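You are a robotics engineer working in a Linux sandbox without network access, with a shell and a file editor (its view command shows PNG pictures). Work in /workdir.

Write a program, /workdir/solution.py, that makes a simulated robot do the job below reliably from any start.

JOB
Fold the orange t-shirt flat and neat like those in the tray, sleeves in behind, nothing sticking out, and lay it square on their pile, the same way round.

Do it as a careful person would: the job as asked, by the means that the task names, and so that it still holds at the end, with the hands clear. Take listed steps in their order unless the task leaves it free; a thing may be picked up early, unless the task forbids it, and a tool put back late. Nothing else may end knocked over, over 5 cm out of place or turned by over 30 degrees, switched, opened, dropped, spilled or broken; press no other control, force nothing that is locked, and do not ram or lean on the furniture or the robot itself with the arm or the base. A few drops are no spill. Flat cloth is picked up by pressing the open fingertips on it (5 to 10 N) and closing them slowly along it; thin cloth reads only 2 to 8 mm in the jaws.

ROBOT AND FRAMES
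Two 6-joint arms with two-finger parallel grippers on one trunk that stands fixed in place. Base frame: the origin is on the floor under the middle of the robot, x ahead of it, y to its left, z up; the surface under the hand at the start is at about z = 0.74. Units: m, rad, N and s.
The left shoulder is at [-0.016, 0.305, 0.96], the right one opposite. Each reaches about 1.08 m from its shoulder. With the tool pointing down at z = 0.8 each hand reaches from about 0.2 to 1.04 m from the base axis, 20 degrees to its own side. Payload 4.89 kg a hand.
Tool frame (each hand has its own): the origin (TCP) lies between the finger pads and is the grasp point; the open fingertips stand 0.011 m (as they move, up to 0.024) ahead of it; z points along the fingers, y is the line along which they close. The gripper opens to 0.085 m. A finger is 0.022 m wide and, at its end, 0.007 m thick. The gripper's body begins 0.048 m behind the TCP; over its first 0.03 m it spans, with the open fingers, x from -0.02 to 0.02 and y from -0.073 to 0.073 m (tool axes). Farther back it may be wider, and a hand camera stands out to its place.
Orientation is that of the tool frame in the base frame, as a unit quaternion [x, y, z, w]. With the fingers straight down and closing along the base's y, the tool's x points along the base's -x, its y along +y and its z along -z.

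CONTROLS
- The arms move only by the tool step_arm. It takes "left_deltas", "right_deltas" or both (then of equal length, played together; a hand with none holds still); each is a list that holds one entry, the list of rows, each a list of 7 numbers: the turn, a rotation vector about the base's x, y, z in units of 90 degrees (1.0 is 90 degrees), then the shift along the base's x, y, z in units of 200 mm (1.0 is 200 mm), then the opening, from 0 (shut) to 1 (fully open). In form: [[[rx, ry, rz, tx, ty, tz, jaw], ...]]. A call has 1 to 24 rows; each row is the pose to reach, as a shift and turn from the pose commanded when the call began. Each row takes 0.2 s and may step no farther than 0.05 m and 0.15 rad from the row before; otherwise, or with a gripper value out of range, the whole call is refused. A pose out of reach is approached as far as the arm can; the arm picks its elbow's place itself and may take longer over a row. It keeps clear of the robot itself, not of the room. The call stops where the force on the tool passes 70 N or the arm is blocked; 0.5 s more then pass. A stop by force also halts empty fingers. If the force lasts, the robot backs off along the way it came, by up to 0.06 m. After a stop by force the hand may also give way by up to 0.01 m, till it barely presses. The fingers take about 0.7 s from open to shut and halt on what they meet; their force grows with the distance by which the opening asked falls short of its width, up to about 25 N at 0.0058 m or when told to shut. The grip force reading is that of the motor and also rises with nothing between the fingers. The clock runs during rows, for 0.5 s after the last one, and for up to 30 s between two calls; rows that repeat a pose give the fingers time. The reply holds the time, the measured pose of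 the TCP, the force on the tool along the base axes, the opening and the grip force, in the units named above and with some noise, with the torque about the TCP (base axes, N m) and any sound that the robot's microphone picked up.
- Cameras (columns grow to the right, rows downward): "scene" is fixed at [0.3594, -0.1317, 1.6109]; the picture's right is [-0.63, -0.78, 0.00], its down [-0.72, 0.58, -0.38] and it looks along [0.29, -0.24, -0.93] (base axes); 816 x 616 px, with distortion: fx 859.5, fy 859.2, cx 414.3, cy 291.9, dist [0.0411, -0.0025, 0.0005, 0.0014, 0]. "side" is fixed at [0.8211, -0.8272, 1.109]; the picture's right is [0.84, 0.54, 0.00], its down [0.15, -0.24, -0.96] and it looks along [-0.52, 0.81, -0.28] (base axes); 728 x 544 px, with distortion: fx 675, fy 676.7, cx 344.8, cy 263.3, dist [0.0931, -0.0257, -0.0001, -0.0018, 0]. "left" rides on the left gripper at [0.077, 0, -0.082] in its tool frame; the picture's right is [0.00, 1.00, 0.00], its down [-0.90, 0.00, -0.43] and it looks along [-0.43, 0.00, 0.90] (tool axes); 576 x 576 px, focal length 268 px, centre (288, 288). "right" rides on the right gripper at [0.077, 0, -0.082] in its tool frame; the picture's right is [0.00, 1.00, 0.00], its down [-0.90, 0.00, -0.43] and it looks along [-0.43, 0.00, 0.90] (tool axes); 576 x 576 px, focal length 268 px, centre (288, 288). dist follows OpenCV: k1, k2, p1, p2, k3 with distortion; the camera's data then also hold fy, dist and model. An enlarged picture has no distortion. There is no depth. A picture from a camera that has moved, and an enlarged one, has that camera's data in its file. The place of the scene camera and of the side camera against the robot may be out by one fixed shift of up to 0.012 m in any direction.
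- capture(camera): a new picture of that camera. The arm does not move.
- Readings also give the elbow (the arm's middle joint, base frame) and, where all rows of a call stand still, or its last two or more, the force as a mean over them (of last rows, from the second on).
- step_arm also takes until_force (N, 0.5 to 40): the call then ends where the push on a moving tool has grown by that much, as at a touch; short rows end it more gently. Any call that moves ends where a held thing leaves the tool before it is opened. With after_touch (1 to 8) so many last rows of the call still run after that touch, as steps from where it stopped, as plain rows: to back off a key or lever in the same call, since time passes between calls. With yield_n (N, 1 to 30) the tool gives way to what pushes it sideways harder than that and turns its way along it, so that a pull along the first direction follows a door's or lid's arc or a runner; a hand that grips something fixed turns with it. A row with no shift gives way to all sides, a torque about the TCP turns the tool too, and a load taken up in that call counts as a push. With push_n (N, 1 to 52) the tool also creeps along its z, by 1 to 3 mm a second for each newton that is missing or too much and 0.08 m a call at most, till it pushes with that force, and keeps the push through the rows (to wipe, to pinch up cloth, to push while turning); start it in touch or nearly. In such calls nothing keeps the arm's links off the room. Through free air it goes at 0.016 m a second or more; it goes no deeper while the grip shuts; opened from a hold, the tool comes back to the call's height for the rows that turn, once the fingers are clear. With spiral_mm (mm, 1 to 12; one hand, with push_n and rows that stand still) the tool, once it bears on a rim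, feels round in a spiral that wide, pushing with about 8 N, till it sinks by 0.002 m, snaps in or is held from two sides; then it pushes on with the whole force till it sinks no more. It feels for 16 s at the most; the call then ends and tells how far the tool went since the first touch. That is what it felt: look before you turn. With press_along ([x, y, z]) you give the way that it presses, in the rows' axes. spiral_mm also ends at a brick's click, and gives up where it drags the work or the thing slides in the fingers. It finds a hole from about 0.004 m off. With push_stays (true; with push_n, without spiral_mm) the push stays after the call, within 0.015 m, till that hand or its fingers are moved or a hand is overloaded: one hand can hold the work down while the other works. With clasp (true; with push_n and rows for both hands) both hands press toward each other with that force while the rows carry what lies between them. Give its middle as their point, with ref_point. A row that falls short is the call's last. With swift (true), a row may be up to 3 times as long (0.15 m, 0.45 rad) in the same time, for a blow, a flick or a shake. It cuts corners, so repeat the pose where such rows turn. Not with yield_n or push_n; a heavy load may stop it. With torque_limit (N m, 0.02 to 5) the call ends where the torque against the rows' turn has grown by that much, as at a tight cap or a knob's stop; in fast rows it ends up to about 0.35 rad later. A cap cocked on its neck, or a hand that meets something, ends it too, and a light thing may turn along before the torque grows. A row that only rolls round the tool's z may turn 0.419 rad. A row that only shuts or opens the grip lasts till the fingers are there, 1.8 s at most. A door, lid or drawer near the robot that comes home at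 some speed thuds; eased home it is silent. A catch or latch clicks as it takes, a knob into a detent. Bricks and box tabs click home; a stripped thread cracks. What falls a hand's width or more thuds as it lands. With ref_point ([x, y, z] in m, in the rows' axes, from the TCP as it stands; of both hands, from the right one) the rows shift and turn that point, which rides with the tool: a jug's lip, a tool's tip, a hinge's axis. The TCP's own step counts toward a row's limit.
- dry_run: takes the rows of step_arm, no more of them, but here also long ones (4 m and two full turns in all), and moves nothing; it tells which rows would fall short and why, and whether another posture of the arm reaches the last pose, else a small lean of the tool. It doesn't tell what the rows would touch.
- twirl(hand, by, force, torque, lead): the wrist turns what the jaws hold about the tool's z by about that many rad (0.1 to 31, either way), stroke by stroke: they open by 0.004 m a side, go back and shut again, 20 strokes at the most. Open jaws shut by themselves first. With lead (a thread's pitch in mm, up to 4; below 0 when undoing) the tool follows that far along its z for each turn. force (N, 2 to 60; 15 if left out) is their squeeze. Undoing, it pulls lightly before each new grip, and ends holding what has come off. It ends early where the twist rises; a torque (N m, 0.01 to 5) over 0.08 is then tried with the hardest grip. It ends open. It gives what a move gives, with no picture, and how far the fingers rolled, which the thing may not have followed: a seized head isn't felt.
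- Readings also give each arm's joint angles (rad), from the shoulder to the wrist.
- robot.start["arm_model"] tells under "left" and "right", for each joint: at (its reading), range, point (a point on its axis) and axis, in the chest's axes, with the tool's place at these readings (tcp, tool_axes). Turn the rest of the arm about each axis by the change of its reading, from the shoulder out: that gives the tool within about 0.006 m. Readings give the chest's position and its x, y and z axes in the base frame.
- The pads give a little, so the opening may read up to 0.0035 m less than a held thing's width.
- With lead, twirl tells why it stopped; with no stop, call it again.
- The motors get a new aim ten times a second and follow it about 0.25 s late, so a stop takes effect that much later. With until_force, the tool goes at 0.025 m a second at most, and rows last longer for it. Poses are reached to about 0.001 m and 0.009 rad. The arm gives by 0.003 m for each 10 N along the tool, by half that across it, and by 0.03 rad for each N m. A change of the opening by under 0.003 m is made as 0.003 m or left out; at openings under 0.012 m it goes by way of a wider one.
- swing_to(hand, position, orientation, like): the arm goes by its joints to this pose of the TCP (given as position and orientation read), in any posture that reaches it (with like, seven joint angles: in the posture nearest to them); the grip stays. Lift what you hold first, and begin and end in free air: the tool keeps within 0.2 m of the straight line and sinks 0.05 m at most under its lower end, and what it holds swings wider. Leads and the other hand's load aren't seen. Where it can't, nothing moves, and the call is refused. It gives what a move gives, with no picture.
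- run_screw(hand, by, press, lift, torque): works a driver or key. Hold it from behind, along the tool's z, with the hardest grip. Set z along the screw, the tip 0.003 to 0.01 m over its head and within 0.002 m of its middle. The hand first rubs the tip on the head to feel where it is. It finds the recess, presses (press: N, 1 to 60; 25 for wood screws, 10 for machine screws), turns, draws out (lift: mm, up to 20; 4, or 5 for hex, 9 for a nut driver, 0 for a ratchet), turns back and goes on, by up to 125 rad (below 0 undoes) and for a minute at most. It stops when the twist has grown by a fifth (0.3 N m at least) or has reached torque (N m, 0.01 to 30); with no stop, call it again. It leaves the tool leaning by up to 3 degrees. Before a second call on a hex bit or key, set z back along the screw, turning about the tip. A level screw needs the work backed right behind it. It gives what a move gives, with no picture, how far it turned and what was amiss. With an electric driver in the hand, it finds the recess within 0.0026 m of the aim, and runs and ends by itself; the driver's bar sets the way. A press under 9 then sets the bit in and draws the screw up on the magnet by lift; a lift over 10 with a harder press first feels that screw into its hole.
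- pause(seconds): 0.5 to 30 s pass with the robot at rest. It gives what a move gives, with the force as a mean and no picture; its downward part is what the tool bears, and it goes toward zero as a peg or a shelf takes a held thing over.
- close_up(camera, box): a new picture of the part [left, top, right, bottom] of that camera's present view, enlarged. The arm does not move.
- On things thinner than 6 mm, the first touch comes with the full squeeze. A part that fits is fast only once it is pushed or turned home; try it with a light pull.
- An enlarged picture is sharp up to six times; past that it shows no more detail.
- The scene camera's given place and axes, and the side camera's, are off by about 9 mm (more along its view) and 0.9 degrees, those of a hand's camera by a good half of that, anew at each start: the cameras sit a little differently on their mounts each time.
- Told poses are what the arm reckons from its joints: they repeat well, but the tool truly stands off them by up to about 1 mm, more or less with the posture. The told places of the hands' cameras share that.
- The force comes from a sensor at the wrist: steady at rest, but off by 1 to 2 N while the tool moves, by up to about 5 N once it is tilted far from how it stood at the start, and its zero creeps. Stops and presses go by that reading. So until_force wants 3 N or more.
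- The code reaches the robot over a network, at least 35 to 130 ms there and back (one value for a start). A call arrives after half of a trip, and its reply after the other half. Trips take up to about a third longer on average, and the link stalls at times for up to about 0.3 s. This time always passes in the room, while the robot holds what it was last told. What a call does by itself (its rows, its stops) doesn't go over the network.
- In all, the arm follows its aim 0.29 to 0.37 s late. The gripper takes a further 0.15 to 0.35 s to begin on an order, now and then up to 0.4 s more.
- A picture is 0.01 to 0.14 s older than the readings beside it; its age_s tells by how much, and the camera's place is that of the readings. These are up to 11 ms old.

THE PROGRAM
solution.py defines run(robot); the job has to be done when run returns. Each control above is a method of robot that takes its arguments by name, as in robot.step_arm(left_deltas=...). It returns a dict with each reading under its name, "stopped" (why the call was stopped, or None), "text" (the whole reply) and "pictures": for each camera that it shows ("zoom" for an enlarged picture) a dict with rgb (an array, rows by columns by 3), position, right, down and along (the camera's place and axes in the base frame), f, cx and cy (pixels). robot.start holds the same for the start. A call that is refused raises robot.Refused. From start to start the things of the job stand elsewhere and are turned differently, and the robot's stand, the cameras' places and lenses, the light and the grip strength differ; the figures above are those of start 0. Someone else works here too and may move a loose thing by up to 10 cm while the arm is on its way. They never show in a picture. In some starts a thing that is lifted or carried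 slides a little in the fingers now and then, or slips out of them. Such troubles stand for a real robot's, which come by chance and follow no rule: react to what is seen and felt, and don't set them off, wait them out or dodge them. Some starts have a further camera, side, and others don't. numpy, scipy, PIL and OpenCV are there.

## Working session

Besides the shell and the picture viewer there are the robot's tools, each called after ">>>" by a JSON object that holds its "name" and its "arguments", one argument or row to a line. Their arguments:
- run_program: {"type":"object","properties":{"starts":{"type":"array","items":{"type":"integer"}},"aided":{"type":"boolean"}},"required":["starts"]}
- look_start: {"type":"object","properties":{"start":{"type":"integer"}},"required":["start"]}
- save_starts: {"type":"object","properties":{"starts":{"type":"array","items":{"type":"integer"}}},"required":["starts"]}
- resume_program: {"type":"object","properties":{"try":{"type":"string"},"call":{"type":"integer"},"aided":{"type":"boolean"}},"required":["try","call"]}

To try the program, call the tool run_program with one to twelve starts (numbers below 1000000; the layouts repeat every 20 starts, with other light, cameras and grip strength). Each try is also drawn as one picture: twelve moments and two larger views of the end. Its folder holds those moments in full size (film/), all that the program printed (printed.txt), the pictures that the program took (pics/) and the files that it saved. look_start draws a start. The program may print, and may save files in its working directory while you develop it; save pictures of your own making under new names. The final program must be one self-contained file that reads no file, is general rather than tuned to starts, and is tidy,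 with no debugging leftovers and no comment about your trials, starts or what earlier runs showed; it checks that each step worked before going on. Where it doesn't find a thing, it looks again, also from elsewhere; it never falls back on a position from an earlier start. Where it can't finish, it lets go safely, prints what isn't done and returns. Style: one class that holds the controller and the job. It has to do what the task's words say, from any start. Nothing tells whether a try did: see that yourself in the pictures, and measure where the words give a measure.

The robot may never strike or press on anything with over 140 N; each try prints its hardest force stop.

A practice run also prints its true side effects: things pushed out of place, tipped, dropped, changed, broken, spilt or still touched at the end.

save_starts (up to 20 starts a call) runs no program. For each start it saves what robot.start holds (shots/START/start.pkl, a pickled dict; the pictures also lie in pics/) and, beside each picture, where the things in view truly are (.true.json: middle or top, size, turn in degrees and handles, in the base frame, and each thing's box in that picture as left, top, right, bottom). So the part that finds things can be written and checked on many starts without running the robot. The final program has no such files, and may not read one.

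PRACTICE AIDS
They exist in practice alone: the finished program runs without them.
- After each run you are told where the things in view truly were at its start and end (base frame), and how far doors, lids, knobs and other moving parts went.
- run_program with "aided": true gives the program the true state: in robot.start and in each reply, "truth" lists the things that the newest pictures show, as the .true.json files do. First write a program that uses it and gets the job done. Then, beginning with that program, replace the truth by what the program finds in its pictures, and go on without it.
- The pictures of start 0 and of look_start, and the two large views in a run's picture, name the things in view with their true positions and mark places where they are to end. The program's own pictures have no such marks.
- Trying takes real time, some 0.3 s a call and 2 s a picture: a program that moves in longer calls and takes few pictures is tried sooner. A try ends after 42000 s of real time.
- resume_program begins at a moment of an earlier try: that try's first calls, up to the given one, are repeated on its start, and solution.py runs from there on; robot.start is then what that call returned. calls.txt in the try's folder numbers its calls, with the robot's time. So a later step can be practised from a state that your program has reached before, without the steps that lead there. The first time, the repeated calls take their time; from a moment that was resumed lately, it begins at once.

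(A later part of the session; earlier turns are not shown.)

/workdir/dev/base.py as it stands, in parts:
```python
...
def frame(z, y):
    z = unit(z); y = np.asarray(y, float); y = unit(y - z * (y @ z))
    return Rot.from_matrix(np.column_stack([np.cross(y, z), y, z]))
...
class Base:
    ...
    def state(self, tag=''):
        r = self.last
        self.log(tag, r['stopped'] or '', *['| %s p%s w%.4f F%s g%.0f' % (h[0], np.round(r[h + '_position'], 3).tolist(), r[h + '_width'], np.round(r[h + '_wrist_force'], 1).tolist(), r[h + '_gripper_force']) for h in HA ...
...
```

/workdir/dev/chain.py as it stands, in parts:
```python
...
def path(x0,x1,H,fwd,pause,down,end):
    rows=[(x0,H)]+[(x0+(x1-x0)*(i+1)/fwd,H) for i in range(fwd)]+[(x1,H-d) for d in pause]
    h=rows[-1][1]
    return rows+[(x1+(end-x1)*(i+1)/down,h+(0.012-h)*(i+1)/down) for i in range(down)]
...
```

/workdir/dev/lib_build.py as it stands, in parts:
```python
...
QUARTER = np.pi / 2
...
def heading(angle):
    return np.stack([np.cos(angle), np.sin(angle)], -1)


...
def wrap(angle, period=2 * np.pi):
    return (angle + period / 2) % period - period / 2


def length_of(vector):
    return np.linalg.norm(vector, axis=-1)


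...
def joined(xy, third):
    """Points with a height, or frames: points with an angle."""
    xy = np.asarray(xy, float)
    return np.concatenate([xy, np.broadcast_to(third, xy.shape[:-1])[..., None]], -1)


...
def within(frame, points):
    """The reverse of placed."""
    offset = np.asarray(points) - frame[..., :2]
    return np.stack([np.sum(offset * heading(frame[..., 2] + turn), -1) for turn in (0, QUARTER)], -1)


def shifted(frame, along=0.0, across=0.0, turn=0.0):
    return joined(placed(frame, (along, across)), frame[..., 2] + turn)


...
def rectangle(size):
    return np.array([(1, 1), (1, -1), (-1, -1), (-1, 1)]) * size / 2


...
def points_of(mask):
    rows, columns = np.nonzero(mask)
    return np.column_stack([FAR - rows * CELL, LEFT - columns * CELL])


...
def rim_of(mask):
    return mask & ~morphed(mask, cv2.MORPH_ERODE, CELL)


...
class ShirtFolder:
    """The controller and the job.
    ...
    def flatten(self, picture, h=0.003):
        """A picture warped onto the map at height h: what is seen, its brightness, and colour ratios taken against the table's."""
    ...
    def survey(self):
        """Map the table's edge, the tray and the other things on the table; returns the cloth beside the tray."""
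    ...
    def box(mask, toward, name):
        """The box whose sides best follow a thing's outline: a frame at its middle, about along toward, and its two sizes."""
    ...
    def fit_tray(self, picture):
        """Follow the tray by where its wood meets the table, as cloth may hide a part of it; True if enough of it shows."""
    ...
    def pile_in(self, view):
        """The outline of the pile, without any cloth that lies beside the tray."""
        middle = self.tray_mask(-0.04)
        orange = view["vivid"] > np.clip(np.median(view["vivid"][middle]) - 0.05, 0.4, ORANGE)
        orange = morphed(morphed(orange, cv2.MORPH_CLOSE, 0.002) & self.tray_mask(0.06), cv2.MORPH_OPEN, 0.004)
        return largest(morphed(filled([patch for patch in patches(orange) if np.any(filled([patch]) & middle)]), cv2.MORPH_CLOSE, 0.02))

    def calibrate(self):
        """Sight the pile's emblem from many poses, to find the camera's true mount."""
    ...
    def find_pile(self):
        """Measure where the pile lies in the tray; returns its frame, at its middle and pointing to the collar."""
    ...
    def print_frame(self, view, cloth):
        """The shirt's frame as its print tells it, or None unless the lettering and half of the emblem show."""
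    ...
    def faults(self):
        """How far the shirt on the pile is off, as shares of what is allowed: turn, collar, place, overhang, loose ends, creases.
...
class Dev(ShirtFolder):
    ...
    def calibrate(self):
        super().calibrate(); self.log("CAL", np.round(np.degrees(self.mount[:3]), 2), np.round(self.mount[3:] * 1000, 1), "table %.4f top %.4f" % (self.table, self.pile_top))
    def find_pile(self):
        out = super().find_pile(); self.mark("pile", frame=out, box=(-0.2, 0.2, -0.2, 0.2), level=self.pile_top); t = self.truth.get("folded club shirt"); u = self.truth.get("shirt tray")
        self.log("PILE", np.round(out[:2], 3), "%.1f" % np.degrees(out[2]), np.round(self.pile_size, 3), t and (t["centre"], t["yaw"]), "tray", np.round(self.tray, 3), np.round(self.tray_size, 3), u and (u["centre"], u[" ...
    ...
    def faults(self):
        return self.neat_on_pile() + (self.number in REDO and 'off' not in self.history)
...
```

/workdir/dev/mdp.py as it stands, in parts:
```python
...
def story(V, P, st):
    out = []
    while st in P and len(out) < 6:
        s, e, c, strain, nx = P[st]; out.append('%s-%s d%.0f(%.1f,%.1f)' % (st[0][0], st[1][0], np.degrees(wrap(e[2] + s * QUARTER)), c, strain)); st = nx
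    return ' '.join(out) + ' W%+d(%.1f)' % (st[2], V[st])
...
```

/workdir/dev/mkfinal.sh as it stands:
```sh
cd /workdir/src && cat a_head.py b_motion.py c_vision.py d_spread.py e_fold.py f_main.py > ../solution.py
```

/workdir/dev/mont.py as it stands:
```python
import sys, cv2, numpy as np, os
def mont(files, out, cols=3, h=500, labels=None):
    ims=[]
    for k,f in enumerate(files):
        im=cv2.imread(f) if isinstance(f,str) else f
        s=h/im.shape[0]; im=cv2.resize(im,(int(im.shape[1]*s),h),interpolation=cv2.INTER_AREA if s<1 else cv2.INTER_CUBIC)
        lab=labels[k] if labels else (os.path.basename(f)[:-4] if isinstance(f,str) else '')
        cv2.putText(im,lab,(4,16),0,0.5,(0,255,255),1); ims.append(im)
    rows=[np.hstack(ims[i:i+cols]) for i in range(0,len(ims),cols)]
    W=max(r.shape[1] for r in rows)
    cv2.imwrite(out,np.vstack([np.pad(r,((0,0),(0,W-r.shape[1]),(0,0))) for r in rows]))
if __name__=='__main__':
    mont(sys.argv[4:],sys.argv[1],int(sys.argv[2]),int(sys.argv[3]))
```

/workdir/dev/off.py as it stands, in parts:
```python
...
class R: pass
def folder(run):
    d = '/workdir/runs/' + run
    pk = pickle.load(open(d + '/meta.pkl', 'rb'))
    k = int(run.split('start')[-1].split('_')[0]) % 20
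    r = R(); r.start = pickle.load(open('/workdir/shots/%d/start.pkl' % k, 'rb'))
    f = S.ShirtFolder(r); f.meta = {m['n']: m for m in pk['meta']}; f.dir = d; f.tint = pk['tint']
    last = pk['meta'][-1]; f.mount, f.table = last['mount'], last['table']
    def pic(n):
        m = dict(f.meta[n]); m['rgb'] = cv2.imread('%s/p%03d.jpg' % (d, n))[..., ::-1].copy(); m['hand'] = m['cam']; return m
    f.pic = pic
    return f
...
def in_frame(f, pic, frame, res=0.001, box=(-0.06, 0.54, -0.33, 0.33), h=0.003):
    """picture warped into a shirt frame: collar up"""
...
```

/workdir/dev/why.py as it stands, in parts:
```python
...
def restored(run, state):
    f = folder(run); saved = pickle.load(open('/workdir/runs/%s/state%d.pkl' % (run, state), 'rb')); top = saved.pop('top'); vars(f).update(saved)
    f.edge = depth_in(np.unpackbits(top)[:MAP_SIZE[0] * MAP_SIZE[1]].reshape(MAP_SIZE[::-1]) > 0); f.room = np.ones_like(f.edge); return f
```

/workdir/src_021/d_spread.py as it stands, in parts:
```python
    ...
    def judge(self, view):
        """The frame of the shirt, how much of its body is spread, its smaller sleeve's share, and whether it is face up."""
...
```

```bash
cd /workdir/dev && cat > t21.py <<'E'
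from why import *
import glob,re
res=[]; names=[]; rng=np.random.default_rng(0)
for run in sys.argv[1:]:
    st=sorted(int(re.search(r'state(\d+)',g).group(1)) for g in glob.glob('/workdir/runs/%s/state*.pkl'%run)); f=restored(run,st[0]); f.at['right']['jaw']=1; size=f.tray_size.copy()
    M=list(f.meta.values()); t=None
    for i,m in enumerate(M):
        if m['stage'] in ('stack','off'): break
        t=m['truth'].get('shirt tray') or t
        if m['cam']!='right' or t is None or m['tray'] is None or m['n']<17 or m['position'][2]<1.3: continue
        near=[x for x in M[max(0,i-2):i+3] if x['position'][2]>1.3]
        if min(near,key=lambda x:length_of(x['position'][:2]-t['centre'][:2])) is not m or length_of(m['position'][:2]-t['centre'][:2])>.3: continue
        true=np.array([*t['centre'][:2],m['tray'][2]+wrap(np.radians(t['yaw'])-m['tray'][2],QUARTER)]); pic=f.pic(m['n']); names.append((run[9:],m['n'])); row=[]
        for off in (0,.1):
            f.tray,f.tray_size=m['tray']+joined(off*heading(rng.random()*6.3),0.),size.copy(); ok=f.fit_tray(pic); row+=[ok,1000*length_of(f.tray[:2]-true[:2])]
        res.append(row)
r=np.array(res); print(len(r))
for j in (0,2):
    ok=r[:,j]>0; print('trusted %.2f'%ok.mean(),'errors mm',np.round(np.percentile(r[ok,j+1],[50,90,99,100]),1),names[np.argmax(r[:,j+1]*ok)])
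E
time PYTHONPATH=/workdir/dev python3 t21.py $(cd ../runs; ls -d 038* 039*)
```

```text
Traceback (most recent call last):
  File "/workdir/dev/t21.py", line 1, in <module>
    from why import *
  File "/workdir/dev/why.py", line 1, in <module>
    from off import *
  File "/workdir/dev/off.py", line 2, in <module>
    import sys, pickle, cv2, numpy as np, importlib.util
ModuleNotFoundError: No module named 'cv2'

real	0m0.042s
user	0m0.032s
sys	0m0.011s
```

```bash
cd /workdir && (time python3 dev/sim.py 23) 2>&1 | tail -8
```

```text
23 t 329 cpu 37 tub ends0(0.0) apexhem^-170(0.0) waist^90(0.0) push STACKED push tub   [-0.    -0.     0.004]

real	0m37.579s
user	0m37.668s
sys	0m0.963s
```

```bash
cd /workdir/dev && time PYTHONPATH=/workdir/dev:$PYTHONPATH python3 t21.py $(cd ../runs; ls -d 038* 039*)
```

```text
219
trusted 1.00 errors mm [2.1 3.9 5.8 6.7] ('463', 18)
trusted 1.00 errors mm [2.1 3.9 5.8 6.7] ('463', 18)
real	0m17.284s
user	0m16.677s
sys	0m2.311s
```

```bash
cd /workdir && sh dev/mkfinal.sh && python3 -m py_compile solution.py && wc solution.py && grep -n -i -E "truth|pickle|open\(|start [0-9]|TODO|debug" solution.py; cp -r src src_040; cp solution.py dev/final_040.py
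```

```text
 1418  9921 83610 solution.py
```

>>> {"name": "run_program", "arguments": {
  "starts": [500,501,502,503,504,505,506,507,508,509,510,511],
  "aided": false
}}

```text
start 500: the program ran to its end; ended at 543 s after 273 calls; force stops 0; side effects: none; picture: runs/040_start500/film.png
truly, at the start (base frame, m): orange t-shirt middle [0.561, -0.43, 0.775], its own corners (two of the hem, then the upper outer ends) [[0.642, -0.435, 0.742], [0.566, -0.453, 0.741], [0.544, -0.332, 0.741], [0.622, -0.503, 0.743]], the middle of its top edge [0.47, -0.377, 0.741], 17% lying open
truly, at the end (base frame, m): orange t-shirt middle [0.512, -0.854, 0.797], its own corners (two of the hem, then the upper outer ends) [[0.636, -0.789, 0.784], [0.622, -0.854, 0.788], [0.492, -0.821, 0.792], [0.531, -0.877, 0.797]], the middle of its top edge [0.631, -0.834, 0.799], 29% lying open; folded club shirt middle [0.522, -0.849, 0.776], turned -77.0 degrees; folded club shirt middle [0.525, -0.85, 0.755], turned -80.0 degrees

start 501: the program ran to its end; ended at 467 s after 250 calls; force stops 0; side effects: none; picture: runs/040_start501/film.png
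truly, at the start (base frame, m): orange t-shirt middle [0.461, -0.33, 0.775], its own corners (two of the hem, then the upper outer ends) [[0.542, -0.335, 0.742], [0.466, -0.353, 0.741], [0.444, -0.232, 0.741], [0.522, -0.403, 0.743]], the middle of its top edge [0.37, -0.277, 0.741], 17% lying open; wash tub middle [0.741, -0.009, 0.782], turned -106.0 degrees; folded club shirt middle [0.432, -0.684, 0.776], turned -75.0 degrees; folded club shirt middle [0.434, -0.686, 0.755], turned -77.0 degrees; shirt tray middle [0.432, -0.691, 0.747], turned -76.0 degrees
truly, at the end (base frame, m): orange t-shirt middle [0.431, -0.679, 0.798], its own corners (two of the hem, then the upper outer ends) [[0.536, -0.612, 0.788], [0.541, -0.661, 0.788], [0.431, -0.64, 0.787], [0.465, -0.708, 0.795]], the middle of its top edge [0.55, -0.638, 0.8], 28% lying open; folded club shirt middle [0.434, -0.674, 0.776], turned -74.0 degrees; folded club shirt middle [0.436, -0.676, 0.755], turned -77.0 degrees; shirt tray middle [0.435, -0.681, 0.747], turned -76.0 degrees

start 502: the program ran to its end; ended at 716 s after 357 calls; force stops 0; side effects: none; picture: runs/040_start502/film.png
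truly, at the start (base frame, m): orange t-shirt middle [0.511, -0.38, 0.775], its own corners (two of the hem, then the upper outer ends) [[0.592, -0.385, 0.742], [0.516, -0.403, 0.741], [0.494, -0.282, 0.741], [0.572, -0.453, 0.743]], the middle of its top edge [0.42, -0.327, 0.741], 17% lying open; folded club shirt middle [0.481, -0.764, 0.776], turned -75.0 degrees; folded club shirt middle [0.483, -0.766, 0.755], turned -78.0 degrees; shirt tray middle [0.482, -0.771, 0.747], turned -77.0 degrees; wash tub middle [0.865, -0.038, 0.782], turned -82.0 degrees
truly, at the end (base frame, m): orange t-shirt middle [0.475, -0.765, 0.798], its own corners (two of the hem, then the upper outer ends) [[0.585, -0.697, 0.788], [0.571, -0.749, 0.79], [0.472, -0.726, 0.787], [0.496, -0.78, 0.798]], the middle of its top edge [0.598, -0.735, 0.796], 28% lying open; folded club shirt middle [0.482, -0.757, 0.776], turned -75.0 degrees; folded club shirt middle [0.485, -0.758, 0.755], turned -78.0 degrees; shirt tray middle [0.483, -0.763, 0.747], turned -77.0 degrees

start 503: the program ran to its end; ended at 673 s after 342 calls; force stops 0; side effects: none; picture: runs/040_start503/film.png
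truly, at the start (base frame, m): orange t-shirt middle [0.529, -0.46, 0.775], its own corners (two of the hem, then the upper outer ends) [[0.448, -0.455, 0.742], [0.524, -0.437, 0.741], [0.546, -0.558, 0.741], [0.468, -0.387, 0.743]], the middle of its top edge [0.62, -0.513, 0.741], 17% lying open
truly, at the end (base frame, m): orange t-shirt middle [0.51, -0.919, 0.798], its own corners (two of the hem, then the upper outer ends) [[0.64, -0.883, 0.781], [0.613, -0.93, 0.788], [0.508, -0.877, 0.787], [0.531, -0.963, 0.798]], the middle of its top edge [0.628, -0.912, 0.799], 28% lying open

start 504: the program ran to its end; ended at 465 s after 248 calls; force stops 0; side effects: none; picture: runs/040_start504/film.png
truly, at the start (base frame, m): orange t-shirt middle [0.611, -0.28, 0.775], its own corners (two of the hem, then the upper outer ends) [[0.692, -0.285, 0.742], [0.616, -0.303, 0.741], [0.594, -0.182, 0.741], [0.672, -0.353, 0.743]], the middle of its top edge [0.52, -0.227, 0.741], 17% lying open; folded club shirt middle [0.568, -0.695, 0.776], turned -84.0 degrees; folded club shirt middle [0.57, -0.7, 0.755], turned -87.0 degrees; shirt tray middle [0.568, -0.702, 0.747], turned -85.0 degrees
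truly, at the end (base frame, m): orange t-shirt middle [0.554, -0.69, 0.798], its own corners (two of the hem, then the upper outer ends) [[0.684, -0.637, 0.788], [0.679, -0.708, 0.788], [0.557, -0.652, 0.787], [0.544, -0.709, 0.794]], the middle of its top edge [0.662, -0.677, 0.804], 29% lying open; folded club shirt middle [0.568, -0.687, 0.776], turned -84.0 degrees; folded club shirt middle [0.57, -0.692, 0.755], turned -86.0 degrees; shirt tray middle [0.567, -0.694, 0.747], turned -85.0 degrees

start 505: the program ran to its end; ended at 1636 s after 782 calls; force stops 0; side effects: none; picture: runs/040_start505/film.png
truly, at the start (base frame, m): orange t-shirt middle [0.479, -0.41, 0.775], its own corners (two of the hem, then the upper outer ends) [[0.398, -0.405, 0.742], [0.474, -0.387, 0.741], [0.496, -0.508, 0.741], [0.418, -0.337, 0.743]], the middle of its top edge [0.57, -0.463, 0.741], 17% lying open; wash tub middle [0.767, -0.113, 0.782], turned -110.0 degrees
truly, at the end (base frame, m): orange t-shirt middle [0.457, -0.845, 0.798], its own corners (two of the hem, then the upper outer ends) [[0.578, -0.793, 0.796], [0.571, -0.864, 0.788], [0.478, -0.795, 0.787], [0.471, -0.885, 0.795]], the middle of its top edge [0.575, -0.825, 0.798], 28% lying open; folded club shirt middle [0.459, -0.839, 0.776], turned -85.0 degrees; folded club shirt middle [0.461, -0.844, 0.755], turned -88.0 degrees; shirt tray middle [0.459, -0.846, 0.747], turned -87.0 degrees

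start 506: the program ran to its end; ended at 664 s after 342 calls; force stops 0; side effects: none; picture: runs/040_start506/film.png
truly, at the start (base frame, m): orange t-shirt middle [0.461, -0.43, 0.775], its own corners (two of the hem, then the upper outer ends) [[0.542, -0.435, 0.742], [0.466, -0.453, 0.741], [0.444, -0.332, 0.741], [0.522, -0.503, 0.743]], the middle of its top edge [0.37, -0.377, 0.741], 17% lying open
truly, at the end (base frame, m): orange t-shirt middle [0.408, -0.836, 0.797], its own corners (two of the hem, then the upper outer ends) [[0.535, -0.77, 0.789], [0.51, -0.826, 0.788], [0.408, -0.789, 0.787], [0.435, -0.875, 0.797]], the middle of its top edge [0.525, -0.801, 0.794], 28% lying open; folded club shirt middle [0.423, -0.828, 0.776], turned -75.0 degrees; shirt tray middle [0.424, -0.834, 0.747], turned -77.0 degrees

start 507: the program ran to its end; ended at 705 s after 365 calls; force stops 0; side effects: none; picture: runs/040_start507/film.png
truly, at the start (base frame, m): orange t-shirt middle [0.661, -0.33, 0.775], its own corners (two of the hem, then the upper outer ends) [[0.742, -0.335, 0.742], [0.666, -0.353, 0.741], [0.644, -0.232, 0.741], [0.722, -0.403, 0.743]], the middle of its top edge [0.57, -0.277, 0.741], 17% lying open; folded club shirt middle [0.654, -0.756, 0.776], turned -101.0 degrees; folded club shirt middle [0.65, -0.77, 0.755], turned -104.0 degrees; shirt tray middle [0.651, -0.763, 0.747], turned -102.0 degrees
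truly, at the end (base frame, m): orange t-shirt middle [0.639, -0.753, 0.798], its own corners (two of the hem, then the upper outer ends) [[0.779, -0.76, 0.786], [0.742, -0.822, 0.788], [0.649, -0.706, 0.787], [0.658, -0.8, 0.799]], the middle of its top edge [0.747, -0.779, 0.797], 28% lying open; folded club shirt middle [0.652, -0.752, 0.776], turned -101.0 degrees

start 508: the program ran to its end; ended at 617 s after 316 calls; force stops 0; side effects: none; picture: runs/040_start508/film.png
truly, at the start (base frame, m): orange t-shirt middle [0.529, -0.31, 0.775], its own corners (two of the hem, then the upper outer ends) [[0.448, -0.306, 0.742], [0.524, -0.287, 0.741], [0.546, -0.408, 0.741], [0.468, -0.237, 0.743]], the middle of its top edge [0.62, -0.363, 0.741], 17% lying open; folded club shirt middle [0.507, -0.724, 0.776], turned -93.0 degrees; folded club shirt middle [0.505, -0.736, 0.755], turned -96.0 degrees; shirt tray middle [0.506, -0.731, 0.747], turned -95.0 degrees; wash tub middle [0.861, 0.014, 0.782], turned -95.0 degrees
truly, at the end (base frame, m): orange t-shirt middle [0.5, -0.722, 0.8], its own corners (two of the hem, then the upper outer ends) [[0.63, -0.67, 0.788], [0.613, -0.761, 0.79], [0.478, -0.693, 0.787], [0.519, -0.747, 0.804]], the middle of its top edge [0.61, -0.743, 0.808], 29% lying open; folded club shirt middle [0.51, -0.717, 0.776], turned -94.0 degrees; folded club shirt middle [0.507, -0.729, 0.755], turned -96.0 degrees; shirt tray middle [0.508, -0.724, 0.747], turned -95.0 degrees

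start 509: the program ran to its end; ended at 513 s after 272 calls; force stops 0; side effects: none; picture: runs/040_start509/film.png
truly, at the start (base frame, m): orange t-shirt middle [0.579, -0.36, 0.775], its own corners (two of the hem, then the upper outer ends) [[0.498, -0.356, 0.742], [0.574, -0.337, 0.741], [0.595, -0.458, 0.741], [0.518, -0.287, 0.743]], the middle of its top edge [0.67, -0.413, 0.741], 17% lying open; folded club shirt middle [0.529, -0.78, 0.776], turned -83.0 degrees; folded club shirt middle [0.531, -0.784, 0.755], turned -86.0 degrees; shirt tray middle [0.528, -0.787, 0.747], turned -85.0 degrees; wash tub middle [0.846, -0.039, 0.782], turned -98.0 degrees
truly, at the end (base frame, m): orange t-shirt middle [0.52, -0.777, 0.798], its own corners (two of the hem, then the upper outer ends) [[0.648, -0.731, 0.786], [0.633, -0.771, 0.788], [0.54, -0.739, 0.794], [0.527, -0.82, 0.799]], the middle of its top edge [0.626, -0.76, 0.797], 29% lying open; folded club shirt middle [0.53, -0.772, 0.776], turned -83.0 degrees; folded club shirt middle [0.532, -0.776, 0.755], turned -86.0 degrees; shirt tray middle [0.529, -0.779, 0.747], turned -85.0 degrees

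start 510: the program ran to its end; ended at 567 s after 296 calls; force stops 0; side effects: none; picture: runs/040_start510/film.png
truly, at the start (base frame, m): orange t-shirt middle [0.661, -0.43, 0.775], its own corners (two of the hem, then the upper outer ends) [[0.742, -0.435, 0.742], [0.666, -0.453, 0.741], [0.644, -0.332, 0.741], [0.722, -0.503, 0.743]], the middle of its top edge [0.57, -0.377, 0.741], 17% lying open; folded club shirt middle [0.66, -0.798, 0.776], turned -85.0 degrees; folded club shirt middle [0.662, -0.802, 0.755], turned -87.0 degrees; shirt tray middle [0.659, -0.805, 0.747], turned -86.0 degrees
truly, at the end (base frame, m): orange t-shirt middle [0.649, -0.797, 0.798], its own corners (two of the hem, then the upper outer ends) [[0.779, -0.753, 0.787], [0.756, -0.803, 0.788], [0.633, -0.754, 0.787], [0.689, -0.825, 0.796]], the middle of its top edge [0.766, -0.797, 0.799], 28% lying open

start 511: the program ran to its end; ended at 604 s after 319 calls; force stops 0; side effects: none; picture: runs/040_start511/film.png
truly, at the start (base frame, m): orange t-shirt middle [0.561, -0.33, 0.775], its own corners (two of the hem, then the upper outer ends) [[0.642, -0.335, 0.742], [0.566, -0.353, 0.741], [0.544, -0.232, 0.741], [0.622, -0.403, 0.743]], the middle of its top edge [0.47, -0.277, 0.741], 17% lying open; folded club shirt middle [0.559, -0.775, 0.776], turned -80.0 degrees; wash tub middle [0.846, 0.012, 0.782], turned -92.0 degrees; folded club shirt middle [0.562, -0.776, 0.755], turned -83.0 degrees; shirt tray middle [0.559, -0.782, 0.747], turned -82.0 degrees
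truly, at the end (base frame, m): orange t-shirt middle [0.554, -0.776, 0.796], its own corners (two of the hem, then the upper outer ends) [[0.672, -0.723, 0.787], [0.668, -0.786, 0.788], [0.556, -0.732, 0.787], [0.594, -0.814, 0.796]], the middle of its top edge [0.675, -0.752, 0.796], 29% lying open; folded club shirt middle [0.558, -0.77, 0.776], turned -80.0 degrees; folded club shirt middle [0.56, -0.772, 0.755], turned -83.0 degrees; shirt tray middle [0.558, -0.777, 0.747], turned -82.0 degrees
```

```bash
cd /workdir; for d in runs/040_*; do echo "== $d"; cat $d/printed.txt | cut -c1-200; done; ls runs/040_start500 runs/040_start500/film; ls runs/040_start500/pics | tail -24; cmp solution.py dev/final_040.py
```

```text
== runs/040_start500
== runs/040_start501
== runs/040_start502
== runs/040_start503
== runs/040_start504
== runs/040_start505
== runs/040_start506
== runs/040_start507
== runs/040_start508
== runs/040_start509
== runs/040_start510
== runs/040_start511
runs/040_start500:
calls.txt
film
film.png
pics
printed.txt
solution.py

runs/040_start500/film:
00_0s.png
01_24s.png
02_50s.png
03_72s.png
04_98s.png
05_134s.png
06_188s.png
07_237s.png
08_296s.png
09_369s.png
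10_458s.png
11_543s.png
281_right.json
281_right.png
284_right.json
284_right.png
286_right.json
286_right.png
292_right.json
292_right.png
294_right.json
294_right.png
297_right.json
297_right.png
299_right.json
299_right.png
301_right.json
301_right.png
303_right.json
303_right.png
305_right.json
305_right.png
307_right.json
307_right.png
316_right.json
316_right.png
```

View /workdir/runs/040_start500/film.png

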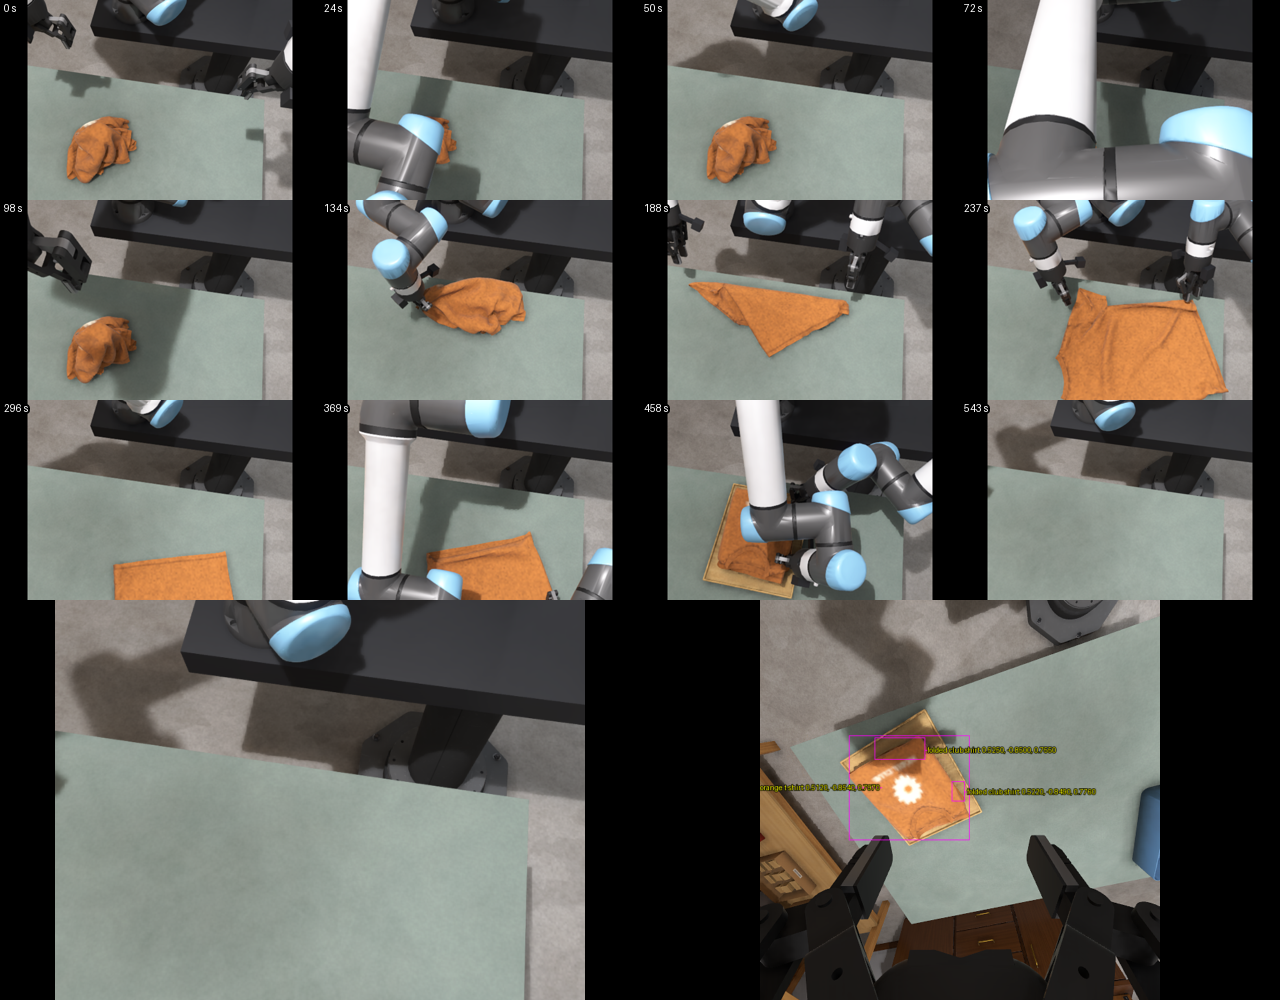

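```bash
cd /workdir && cat runs/040_start500/pics/292_right.json; echo; tail -32 runs/040_start500/calls.txt | cut -c1-150; cat dev/finals.py dev/truths.py; wc -c runs/040_*/printed.txt
```

```text
{"position": [0.4892, -0.8617, 1.2648], "right": [-0.0028, 1.0, 0.0023], "down": [0.9034, 0.0015, 0.4287], "along": [0.4287, 0.0032, -0.9034], "f": 267.6, "cx": 288.0, "cy": 288.0, "age_s": 0.045}
242 484.6 s capture
243 486.6 s step_arm
244 486.7 s capture
245 488.9 s step_arm
246 494.9 s step_arm
247 500.4 s step_arm
248 503.3 s step_arm
249 505.1 s step_arm
250 505.2 s capture
251 506.4 s step_arm
252 506.6 s capture
253 508.8 s step_arm
254 508.9 s capture
255 510.6 s step_arm
256 510.8 s capture
257 512.4 s step_arm
258 512.5 s capture
259 514.4 s step_arm
260 514.6 s capture
261 516.1 s step_arm
262 516.3 s capture
263 519.0 s step_arm
264 519.2 s capture
265 521.0 s step_arm
266 526.1 s step_arm
267 528.3 s step_arm
268 533.8 s step_arm
269 536.0 s step_arm
270 538.3 s step_arm
271 540.3 s step_arm
272 540.4 s capture
273 542.7 s step_arm
"""final packets in the true pile frame: python3 finals.py out runs.."""
from off import *
globals().update({k: v for k, v in vars(S).items() if not k.startswith('__')})
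ims=[]
for run in sys.argv[2:]:
    f=folder(run); ns=[m['n'] for m in f.meta.values() if m.get('tag')=='final' and m['cam']=='right']
    if not ns: continue
    n=ns[0] if os.environ.get('FIRST') else ns[-2]; m=f.meta[n]; t=m['truth'].get('folded club shirt'); f.mount=m['mount']
    fr=m['frame'] if t is None else np.array([*t['centre'][:2],m['frame'][2]+wrap(np.radians(t['yaw'])-m['frame'][2],QUARTER)])
    im,to=in_frame(f,f.pic(n),fr,0.0008,(-.17,.17,-.15,.15),0.06)
    for d,c in ((0,(0,255,0)),(.03,(0,0,255)),(-.05,(255,0,0))): cv2.polylines(im,[to(rectangle(np.array([.244,.215])+d))],True,c,1)
    s=m['truth'].get('orange t-shirt')
    if s:
        for p in to(within(fr,np.array(s['corners'])[:,:2])): cv2.circle(im,tuple(p.tolist()),4,(255,255,0),-1)
        for p in to(within(fr,np.array(s['own_corners']+[s['neck']])[:,:2])): cv2.circle(im,tuple(p.tolist()),3,(255,0,255),-1)
    cv2.putText(im,'%s top %s'%(run[9:],s and s['top_z']),(5,18),0,.6,(0,0,0),2); ims.append(im)
while len(ims)%4: ims.append(ims[0]*0)
cv2.imwrite(sys.argv[1],np.vstack([np.hstack(ims[i:i+4]) for i in range(0,len(ims),4)]))
"""true packet against the true pile: python3 dev/truths.py runs"""
from why import *
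for run in sys.argv[1:]:
    f=folder(run); ms=[m for m in f.meta.values() if m.get('tag')=='final' and 'frame' in m and m['truth'].get('orange t-shirt')]
    if not ms: print(run,'-'); continue
    m=ms[-1]; s=m['truth']['orange t-shirt']; t=next((q['truth']['folded club shirt'] for q in ms[::-1] if 'folded club shirt' in q['truth']),None)
    fr=m['frame'] if t is None else np.array([*t['centre'][:2],m['frame'][2]+wrap(np.radians(t['yaw'])-m['frame'][2],QUARTER)])
    c=within(fr,np.array(s['corners'])[:,:2]); c=c[np.argsort(bearing(c))]; mm=lambda a:np.round(np.array(a)*1000).astype(int).tolist()
    print(run[9:],'*' if t is None else ' ','corners',mm(c),'z',mm(np.array(s['corners'])[:,2]-.786),'centre',mm(within(fr,s['centre'][:2])),'neck',mm(within(fr,s['neck'][:2])),'top',s['top_z'],'open',s['lies_open'])
print(t)
0 runs/040_start500/printed.txt
0 runs/040_start501/printed.txt
0 runs/040_start502/printed.txt
0 runs/040_start503/printed.txt
0 runs/040_start504/printed.txt
0 runs/040_start505/printed.txt
0 runs/040_start506/printed.txt
0 runs/040_start507/printed.txt
0 runs/040_start508/printed.txt
0 runs/040_start509/printed.txt
0 runs/040_start510/printed.txt
0 runs/040_start511/printed.txt
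0 total
```

```bash
cd /workdir && cat > dev/judge.py <<'E'
"""unaided runs: last overhead picture in the pile's frame. python3 dev/judge.py out truthfile runs..  (truthfile rows: run px py yaw  sx sy sz  nx ny; px = nan where the pile's place was not told)"""
from off import *
import glob, json
globals().update({k: v for k, v in vars(S).items() if not k.startswith('__')})
T={l.split()[0]:np.array(l.split()[1:],float) for l in open(sys.argv[2]) if l.strip()}
def pics(run):
    out=[]
    for j in sorted(glob.glob('/workdir/runs/%s/pics/*_right.json'%run),key=lambda p:int(os.path.basename(p).split('_')[0])):
        p={k:np.array(v) for k,v in json.load(open(j)).items()}; p['file']=j[:-4]+'png'; p['hand']='right'; out.append(p)
    return out
def load(p): return dict(p,rgb=cv2.imread(p['file'])[...,::-1].copy())
ims=[]
for run in sys.argv[3:]:
    k=int(run.split('start')[-1]); r=R(); r.start=pickle.load(open('/workdir/shots/%d/start.pkl'%(k%20),'rb')); f=ShirtFolder(r); P=pics(run)
    t=T[str(k)]; calls=[l.split() for l in open('/workdir/runs/%s/calls.txt'%run)]
    # the captures are the pictures that stand alone; take them by height and order
    caps=[p for p in P if 'age_s' in p]
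    first=next(i for i,p in enumerate(caps) if p['position'][2]>1.33 and abs(p['along'][2])>.8)
    it=iter(caps[first:]); f.photo=lambda *a,**kw: load(next(it)); f.pile_top=.046
    f.survey(); f.calibrate(); f.find_pile()
    over=[p for p in caps if 1.22<p['position'][2]<1.29 and length_of(p['position'][:2]-t[3:5])<.12]
    last=load(over[-1]); f.fit_tray(last); seen=shifted(f.tray,*f.pile)
    fr=seen if np.isnan(t[0]) else np.array([t[0],t[1],seen[2]+wrap(np.radians(t[2])-seen[2],QUARTER)])
    f.find_tray=lambda: last; fl=f.faults()
    v=f.flatten(last,.064); cloth=f.pile_in(v); box,size=f.box(cloth,fr[2],'shirt'); sh=f.print_frame(v,cloth); L=within(fr,points_of(rim_of(cloth)))
    mm=lambda a:np.round(np.array(a)*1000).astype(int).tolist()
    print(k,'*' if np.isnan(t[0]) else ' ','pile seen-true',mm(within(fr,seen[:2])),'middle',mm(within(fr,t[3:5])),'neck',mm(within(fr,t[6:8])),'size',mm(size),'edges',mm([L[:,0].max()-.122,-L[:,0].min()-.122,L[:,1].max()-.1075,-L[:,1].min()-.1075]),
          'turn %.1f'%np.degrees(wrap(sh[2]-fr[2])),'faults',np.round(fl,2).tolist())
    im,to=in_frame(f,last,fr,0.0008,(-.17,.17,-.15,.15),0.06)
    for d,c in ((0,(0,255,0)),(.05,(0,0,255))): cv2.polylines(im,[to(rectangle(np.array([.244,.215])+d))],True,c,1)
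    cv2.putText(im,str(k),(5,18),0,.6,(0,0,0),2); ims.append(im)
while len(ims)%4: ims.append(ims[0]*0)
cv2.imwrite(sys.argv[1],np.vstack([np.hstack(ims[i:i+4]) for i in range(0,len(ims),4)]))
E
cat > dev/truth040.txt <<'E'
500 .522 -.849 -77  .512 -.854 .797  .631 -.834
501 .434 -.674 -74  .431 -.679 .798  .55 -.638
502 .482 -.757 -75  .475 -.765 .798  .598 -.735
503 nan nan nan  .51 -.919 .798  .628 -.912
504 .568 -.687 -84  .554 -.69 .798  .662 -.677
505 .459 -.839 -85  .457 -.845 .798  .575 -.825
506 .423 -.828 -75  .408 -.836 .797  .525 -.801
507 .652 -.752 -101  .639 -.753 .798  .747 -.779
508 .51 -.717 -94  .5 -.722 .8  .61 -.743
509 .53 -.772 -83  .52 -.777 .798  .626 -.76
510 nan nan nan  .649 -.797 .798  .766 -.797
511 .558 -.77 -80  .554 -.776 .796  .675 -.752
E
python3 - <<'E'
import glob,json,os
for j in sorted(glob.glob('/workdir/runs/040_start500/pics/*.json'))[:24]:
    d=json.load(open(j)); print(os.path.basename(j),d['position'],'age_s' in d)
E
```

```text
000_left.json [0.3966, -0.0343, 1.1967] True
000_right.json [0.3143, -0.5231, 1.1472] True
000_scene.json [0.7002, -0.2154, 1.6281] True
000_side.json [0.8499, 0.2906, 1.1597] True
003_right.json [0.5039, -0.3779, 1.3944] True
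006_right.json [0.5039, -0.7288, 1.3944] True
008_right.json [0.5938, -0.7817, 1.3803] True
010_right.json [0.6362, -0.3753, 1.3929] True
013_right.json [0.5419, -0.083, 1.3941] True
029_right.json [0.4779, -0.8097, 1.296] True
031_right.json [0.5566, -0.798, 1.295] True
033_right.json [0.5154, -0.9015, 1.0463] True
036_right.json [0.4815, -0.8487, 1.0452] True
038_right.json [0.5426, -0.8428, 1.0458] True
040_right.json [0.6475, -0.892, 1.2454] True
043_right.json [0.6957, -0.8219, 1.1955] True
045_right.json [0.4723, -0.6499, 1.1955] True
048_right.json [0.5345, -0.9695, 1.1949] True
050_right.json [0.4818, -0.8651, 1.2649] True
053_right.json [0.5033, -0.3789, 1.396] True
055_right.json [0.5023, -0.729, 1.3962] True
057_right.json [0.5923, -0.7821, 1.3814] True
060_right.json [0.6357, -0.3761, 1.3944] True
062_right.json [0.542, -0.0833, 1.3944] True
```

```bash
cd /workdir && time python3 dev/judge.py view/j040.png dev/truth040.txt $(cd runs; ls -d 040*)
```

```text
500   pile seen-true [-2, -1] middle [-11, -3] neck [110, -10] size [239, 209] edges [7, 6, -2, 0] turn -1.9 faults [0.0, 0.09, 0.01, 0.03, 0.45, 0.52, 0.0]
501   pile seen-true [-2, -1] middle [-4, -4] neck [121, 3] size [241, 205] edges [5, 0, -3, -1] turn 0.2 faults [0.27, 0.02, 0.14, 0.08, 0.52, 0.4, 0.0]
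502   pile seen-true [-4, -2] middle [-9, -6] neck [118, -9] size [242, 208] edges [4, 10, -7, 4] turn -2.3 faults [0.03, 0.15, 0.19, 0.11, 0.41, 0.48, 0.03]
503 * pile seen-true [0, 0] middle [-6, -5] neck [112, 3] size [243, 205] edges [7, -2, -1, 9] turn 2.5 faults [0.31, 0.3, 0.18, 0.17, 0.46, 0.55, 0.0]
504   pile seen-true [-4, -1] middle [-14, -2] neck [95, 0] size [238, 209] edges [4, 2, -2, 1] turn 0.2 faults [0.2, 0.45, 0.28, 0.12, 0.44, 0.57, 0.42]
505   pile seen-true [-2, -1] middle [-3, -6] neck [117, 4] size [241, 206] edges [7, -2, -6, 1] turn 0.6 faults [0.27, 0.17, 0.31, 0.01, 0.55, 0.5, 0.0]
506   pile seen-true [-3, 0] middle [-17, -4] neck [106, 0] size [241, 207] edges [4, 15, -5, -1] turn -1.2 faults [0.12, 0.38, 0.14, 0.08, 0.48, 0.67, 0.03]
507   pile seen-true [-3, -3] middle [-13, -3] neck [98, -8] size [242, 203] edges [3, 3, -7, -1] turn 0.5 faults [0.28, 0.36, 0.43, 0.14, 0.36, 0.38, 0.0]
508   pile seen-true [-4, -2] middle [-10, -6] neck [102, -19] size [241, 206] edges [-5, 10, -3, 2] turn -3.6 faults [0.27, 0.49, 0.5, 0.16, 0.41, 0.26, 0.0]
509   pile seen-true [-4, -1] middle [-11, -4] neck [97, 0] size [245, 201] edges [5, 5, -5, -3] turn 2.4 faults [0.55, 0.6, 0.18, 0.11, 0.51, 0.44, 0.0]
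510 * pile seen-true [0, 0] middle [-9, -6] neck [108, -14] size [240, 207] edges [3, 2, -2, 2] turn -1.8 faults [0.23, 0.05, 0.12, 0.0, 0.33, 0.5, 0.0]
511   pile seen-true [-2, -3] middle [-5, -5] neck [118, -3] size [243, 210] edges [9, 0, -6, 5] turn -1.7 faults [0.06, 0.11, 0.18, 0.13, 0.5, 0.51, 0.0]
real	0m16.868s
user	0m15.954s
sys	0m1.371s
```

View /workdir/view/j040.png

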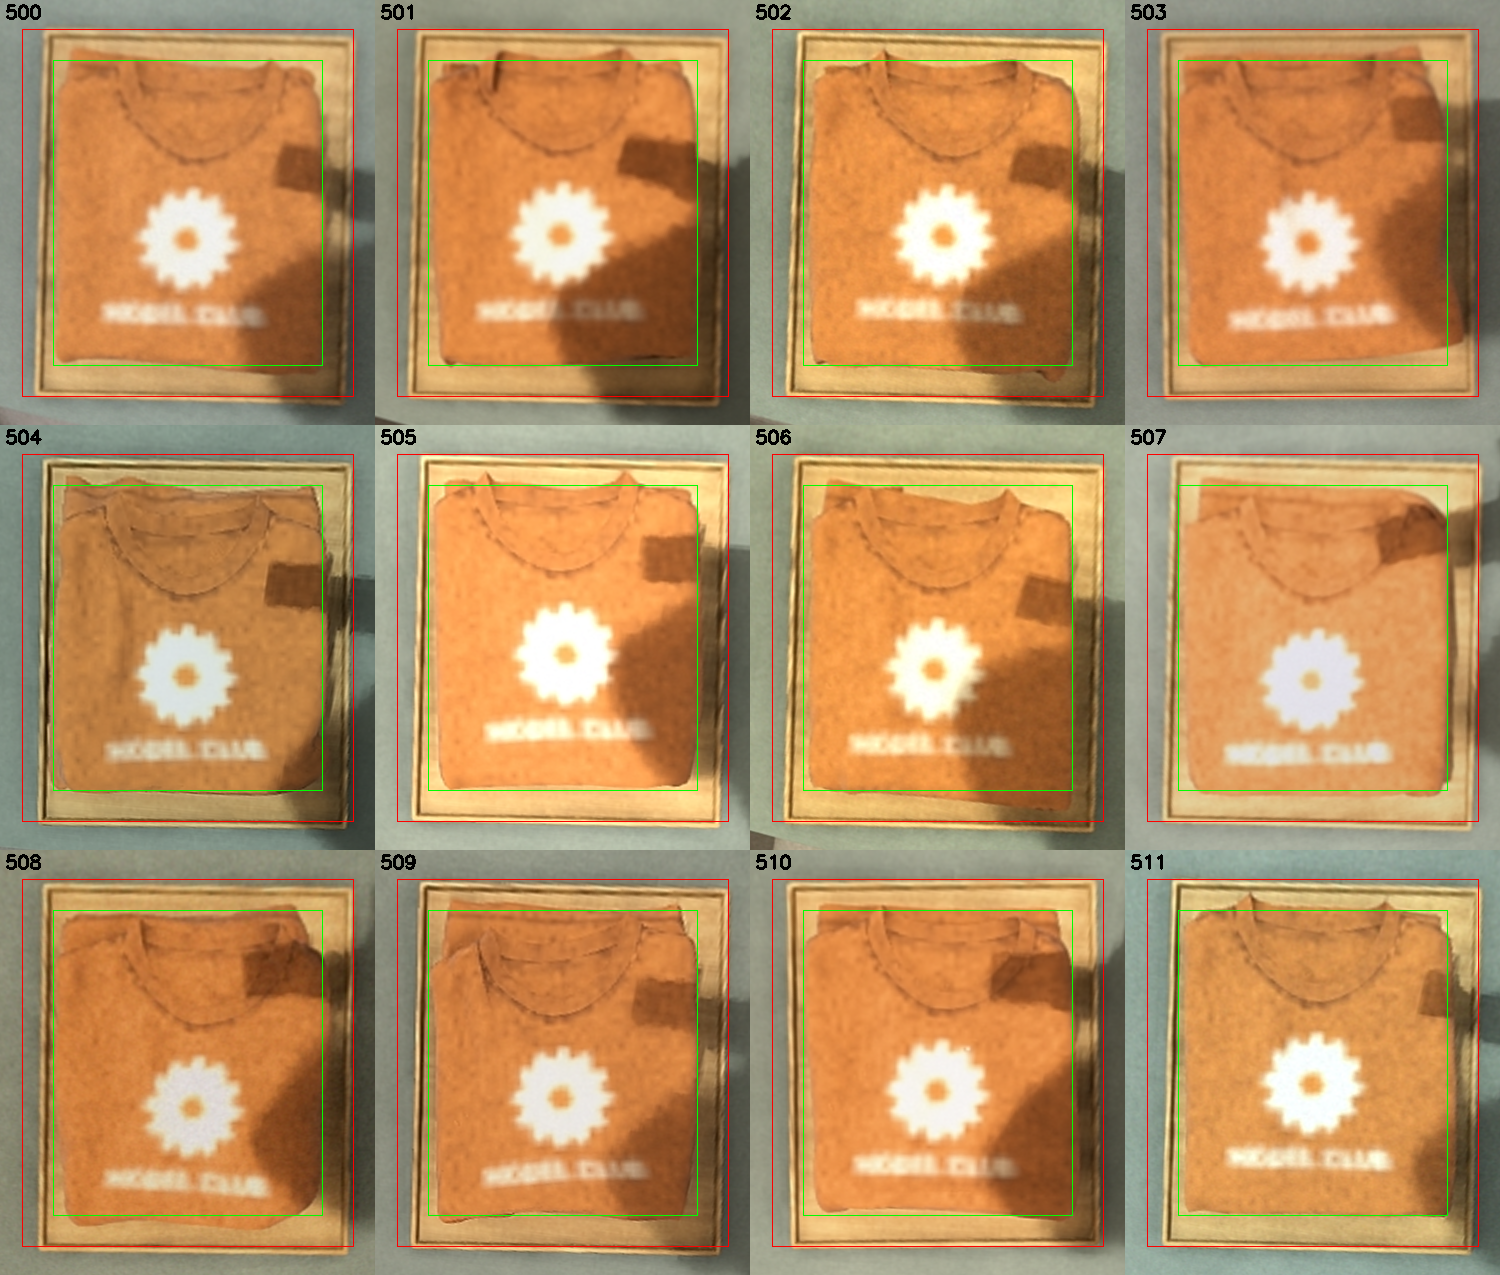

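View /workdir/runs/040_start505/film.png

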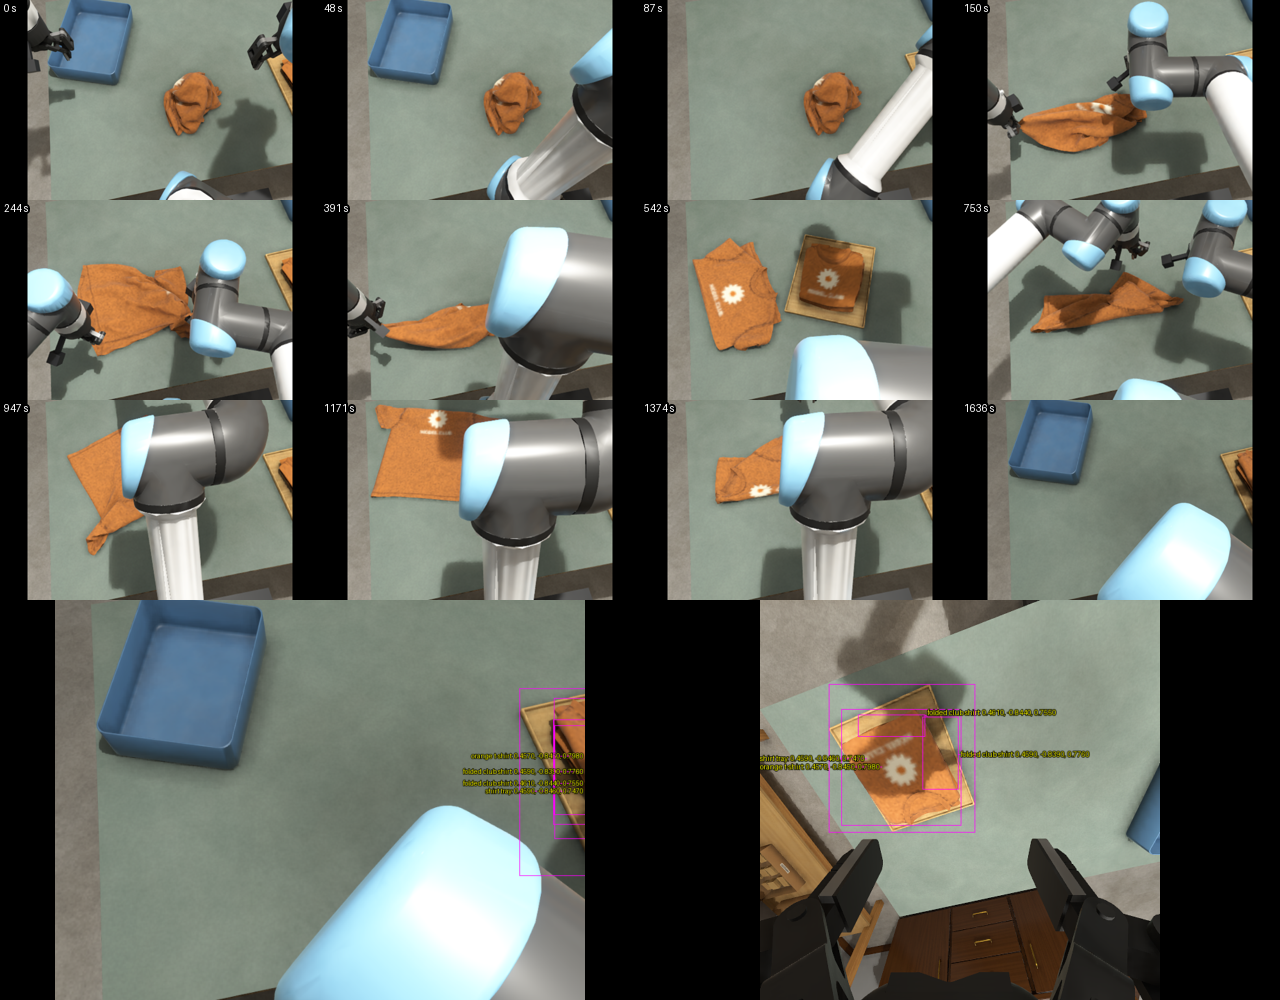

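```bash
cd /workdir && cat runs/040_*/calls.txt | awk '{$1="";$2="";$3="";print}' | sort | uniq -c | sort -rn | head; cat > dev/story.py <<'E'
"""unaided runs: the shirt as each survey's closing look saw it. python3 dev/story.py out run"""
import sys,glob,json,os,cv2,numpy as np
ims=[]
for run in sys.argv[2:]:
    P=[]
    for j in sorted(glob.glob('/workdir/runs/%s/pics/*_right.json'%run),key=lambda p:int(os.path.basename(p).split('_')[0])):
        p=json.load(open(j)); p['file']=j[:-4]+'png'; P.append(p)
    hi=[p['position'][2]>1.33 for p in P]; first=np.array(P[1]['position']); row=[]
    for i,p in enumerate(P[:-5]):
        if np.linalg.norm(np.array(p['position'])-first)<.008 and all(hi[i:i+5]) and abs(P[i+1]['position'][1]-P[2]['position'][1])<.01 and i>17:
            q=P[i+5] if hi[i+5] else P[i+1]
            im=cv2.resize(cv2.imread(q['file'])[:400,38:538],(200,160),interpolation=cv2.INTER_AREA)
            cv2.putText(im,run[9:]+':'+os.path.basename(q['file'])[:-10],(3,14),0,.45,(255,255,255),1); row.append(im)
    ims+=row[1:]
    while len(ims)%9: ims.append(ims[0]*0)
cv2.imwrite(sys.argv[1],np.vstack([np.hstack(ims[i:i+9]) for i in range(0,len(ims),9)]))
E
python3 dev/story.py view/s505.png 040_start505
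```

```text
   2862    step_arm
   1300    capture
```

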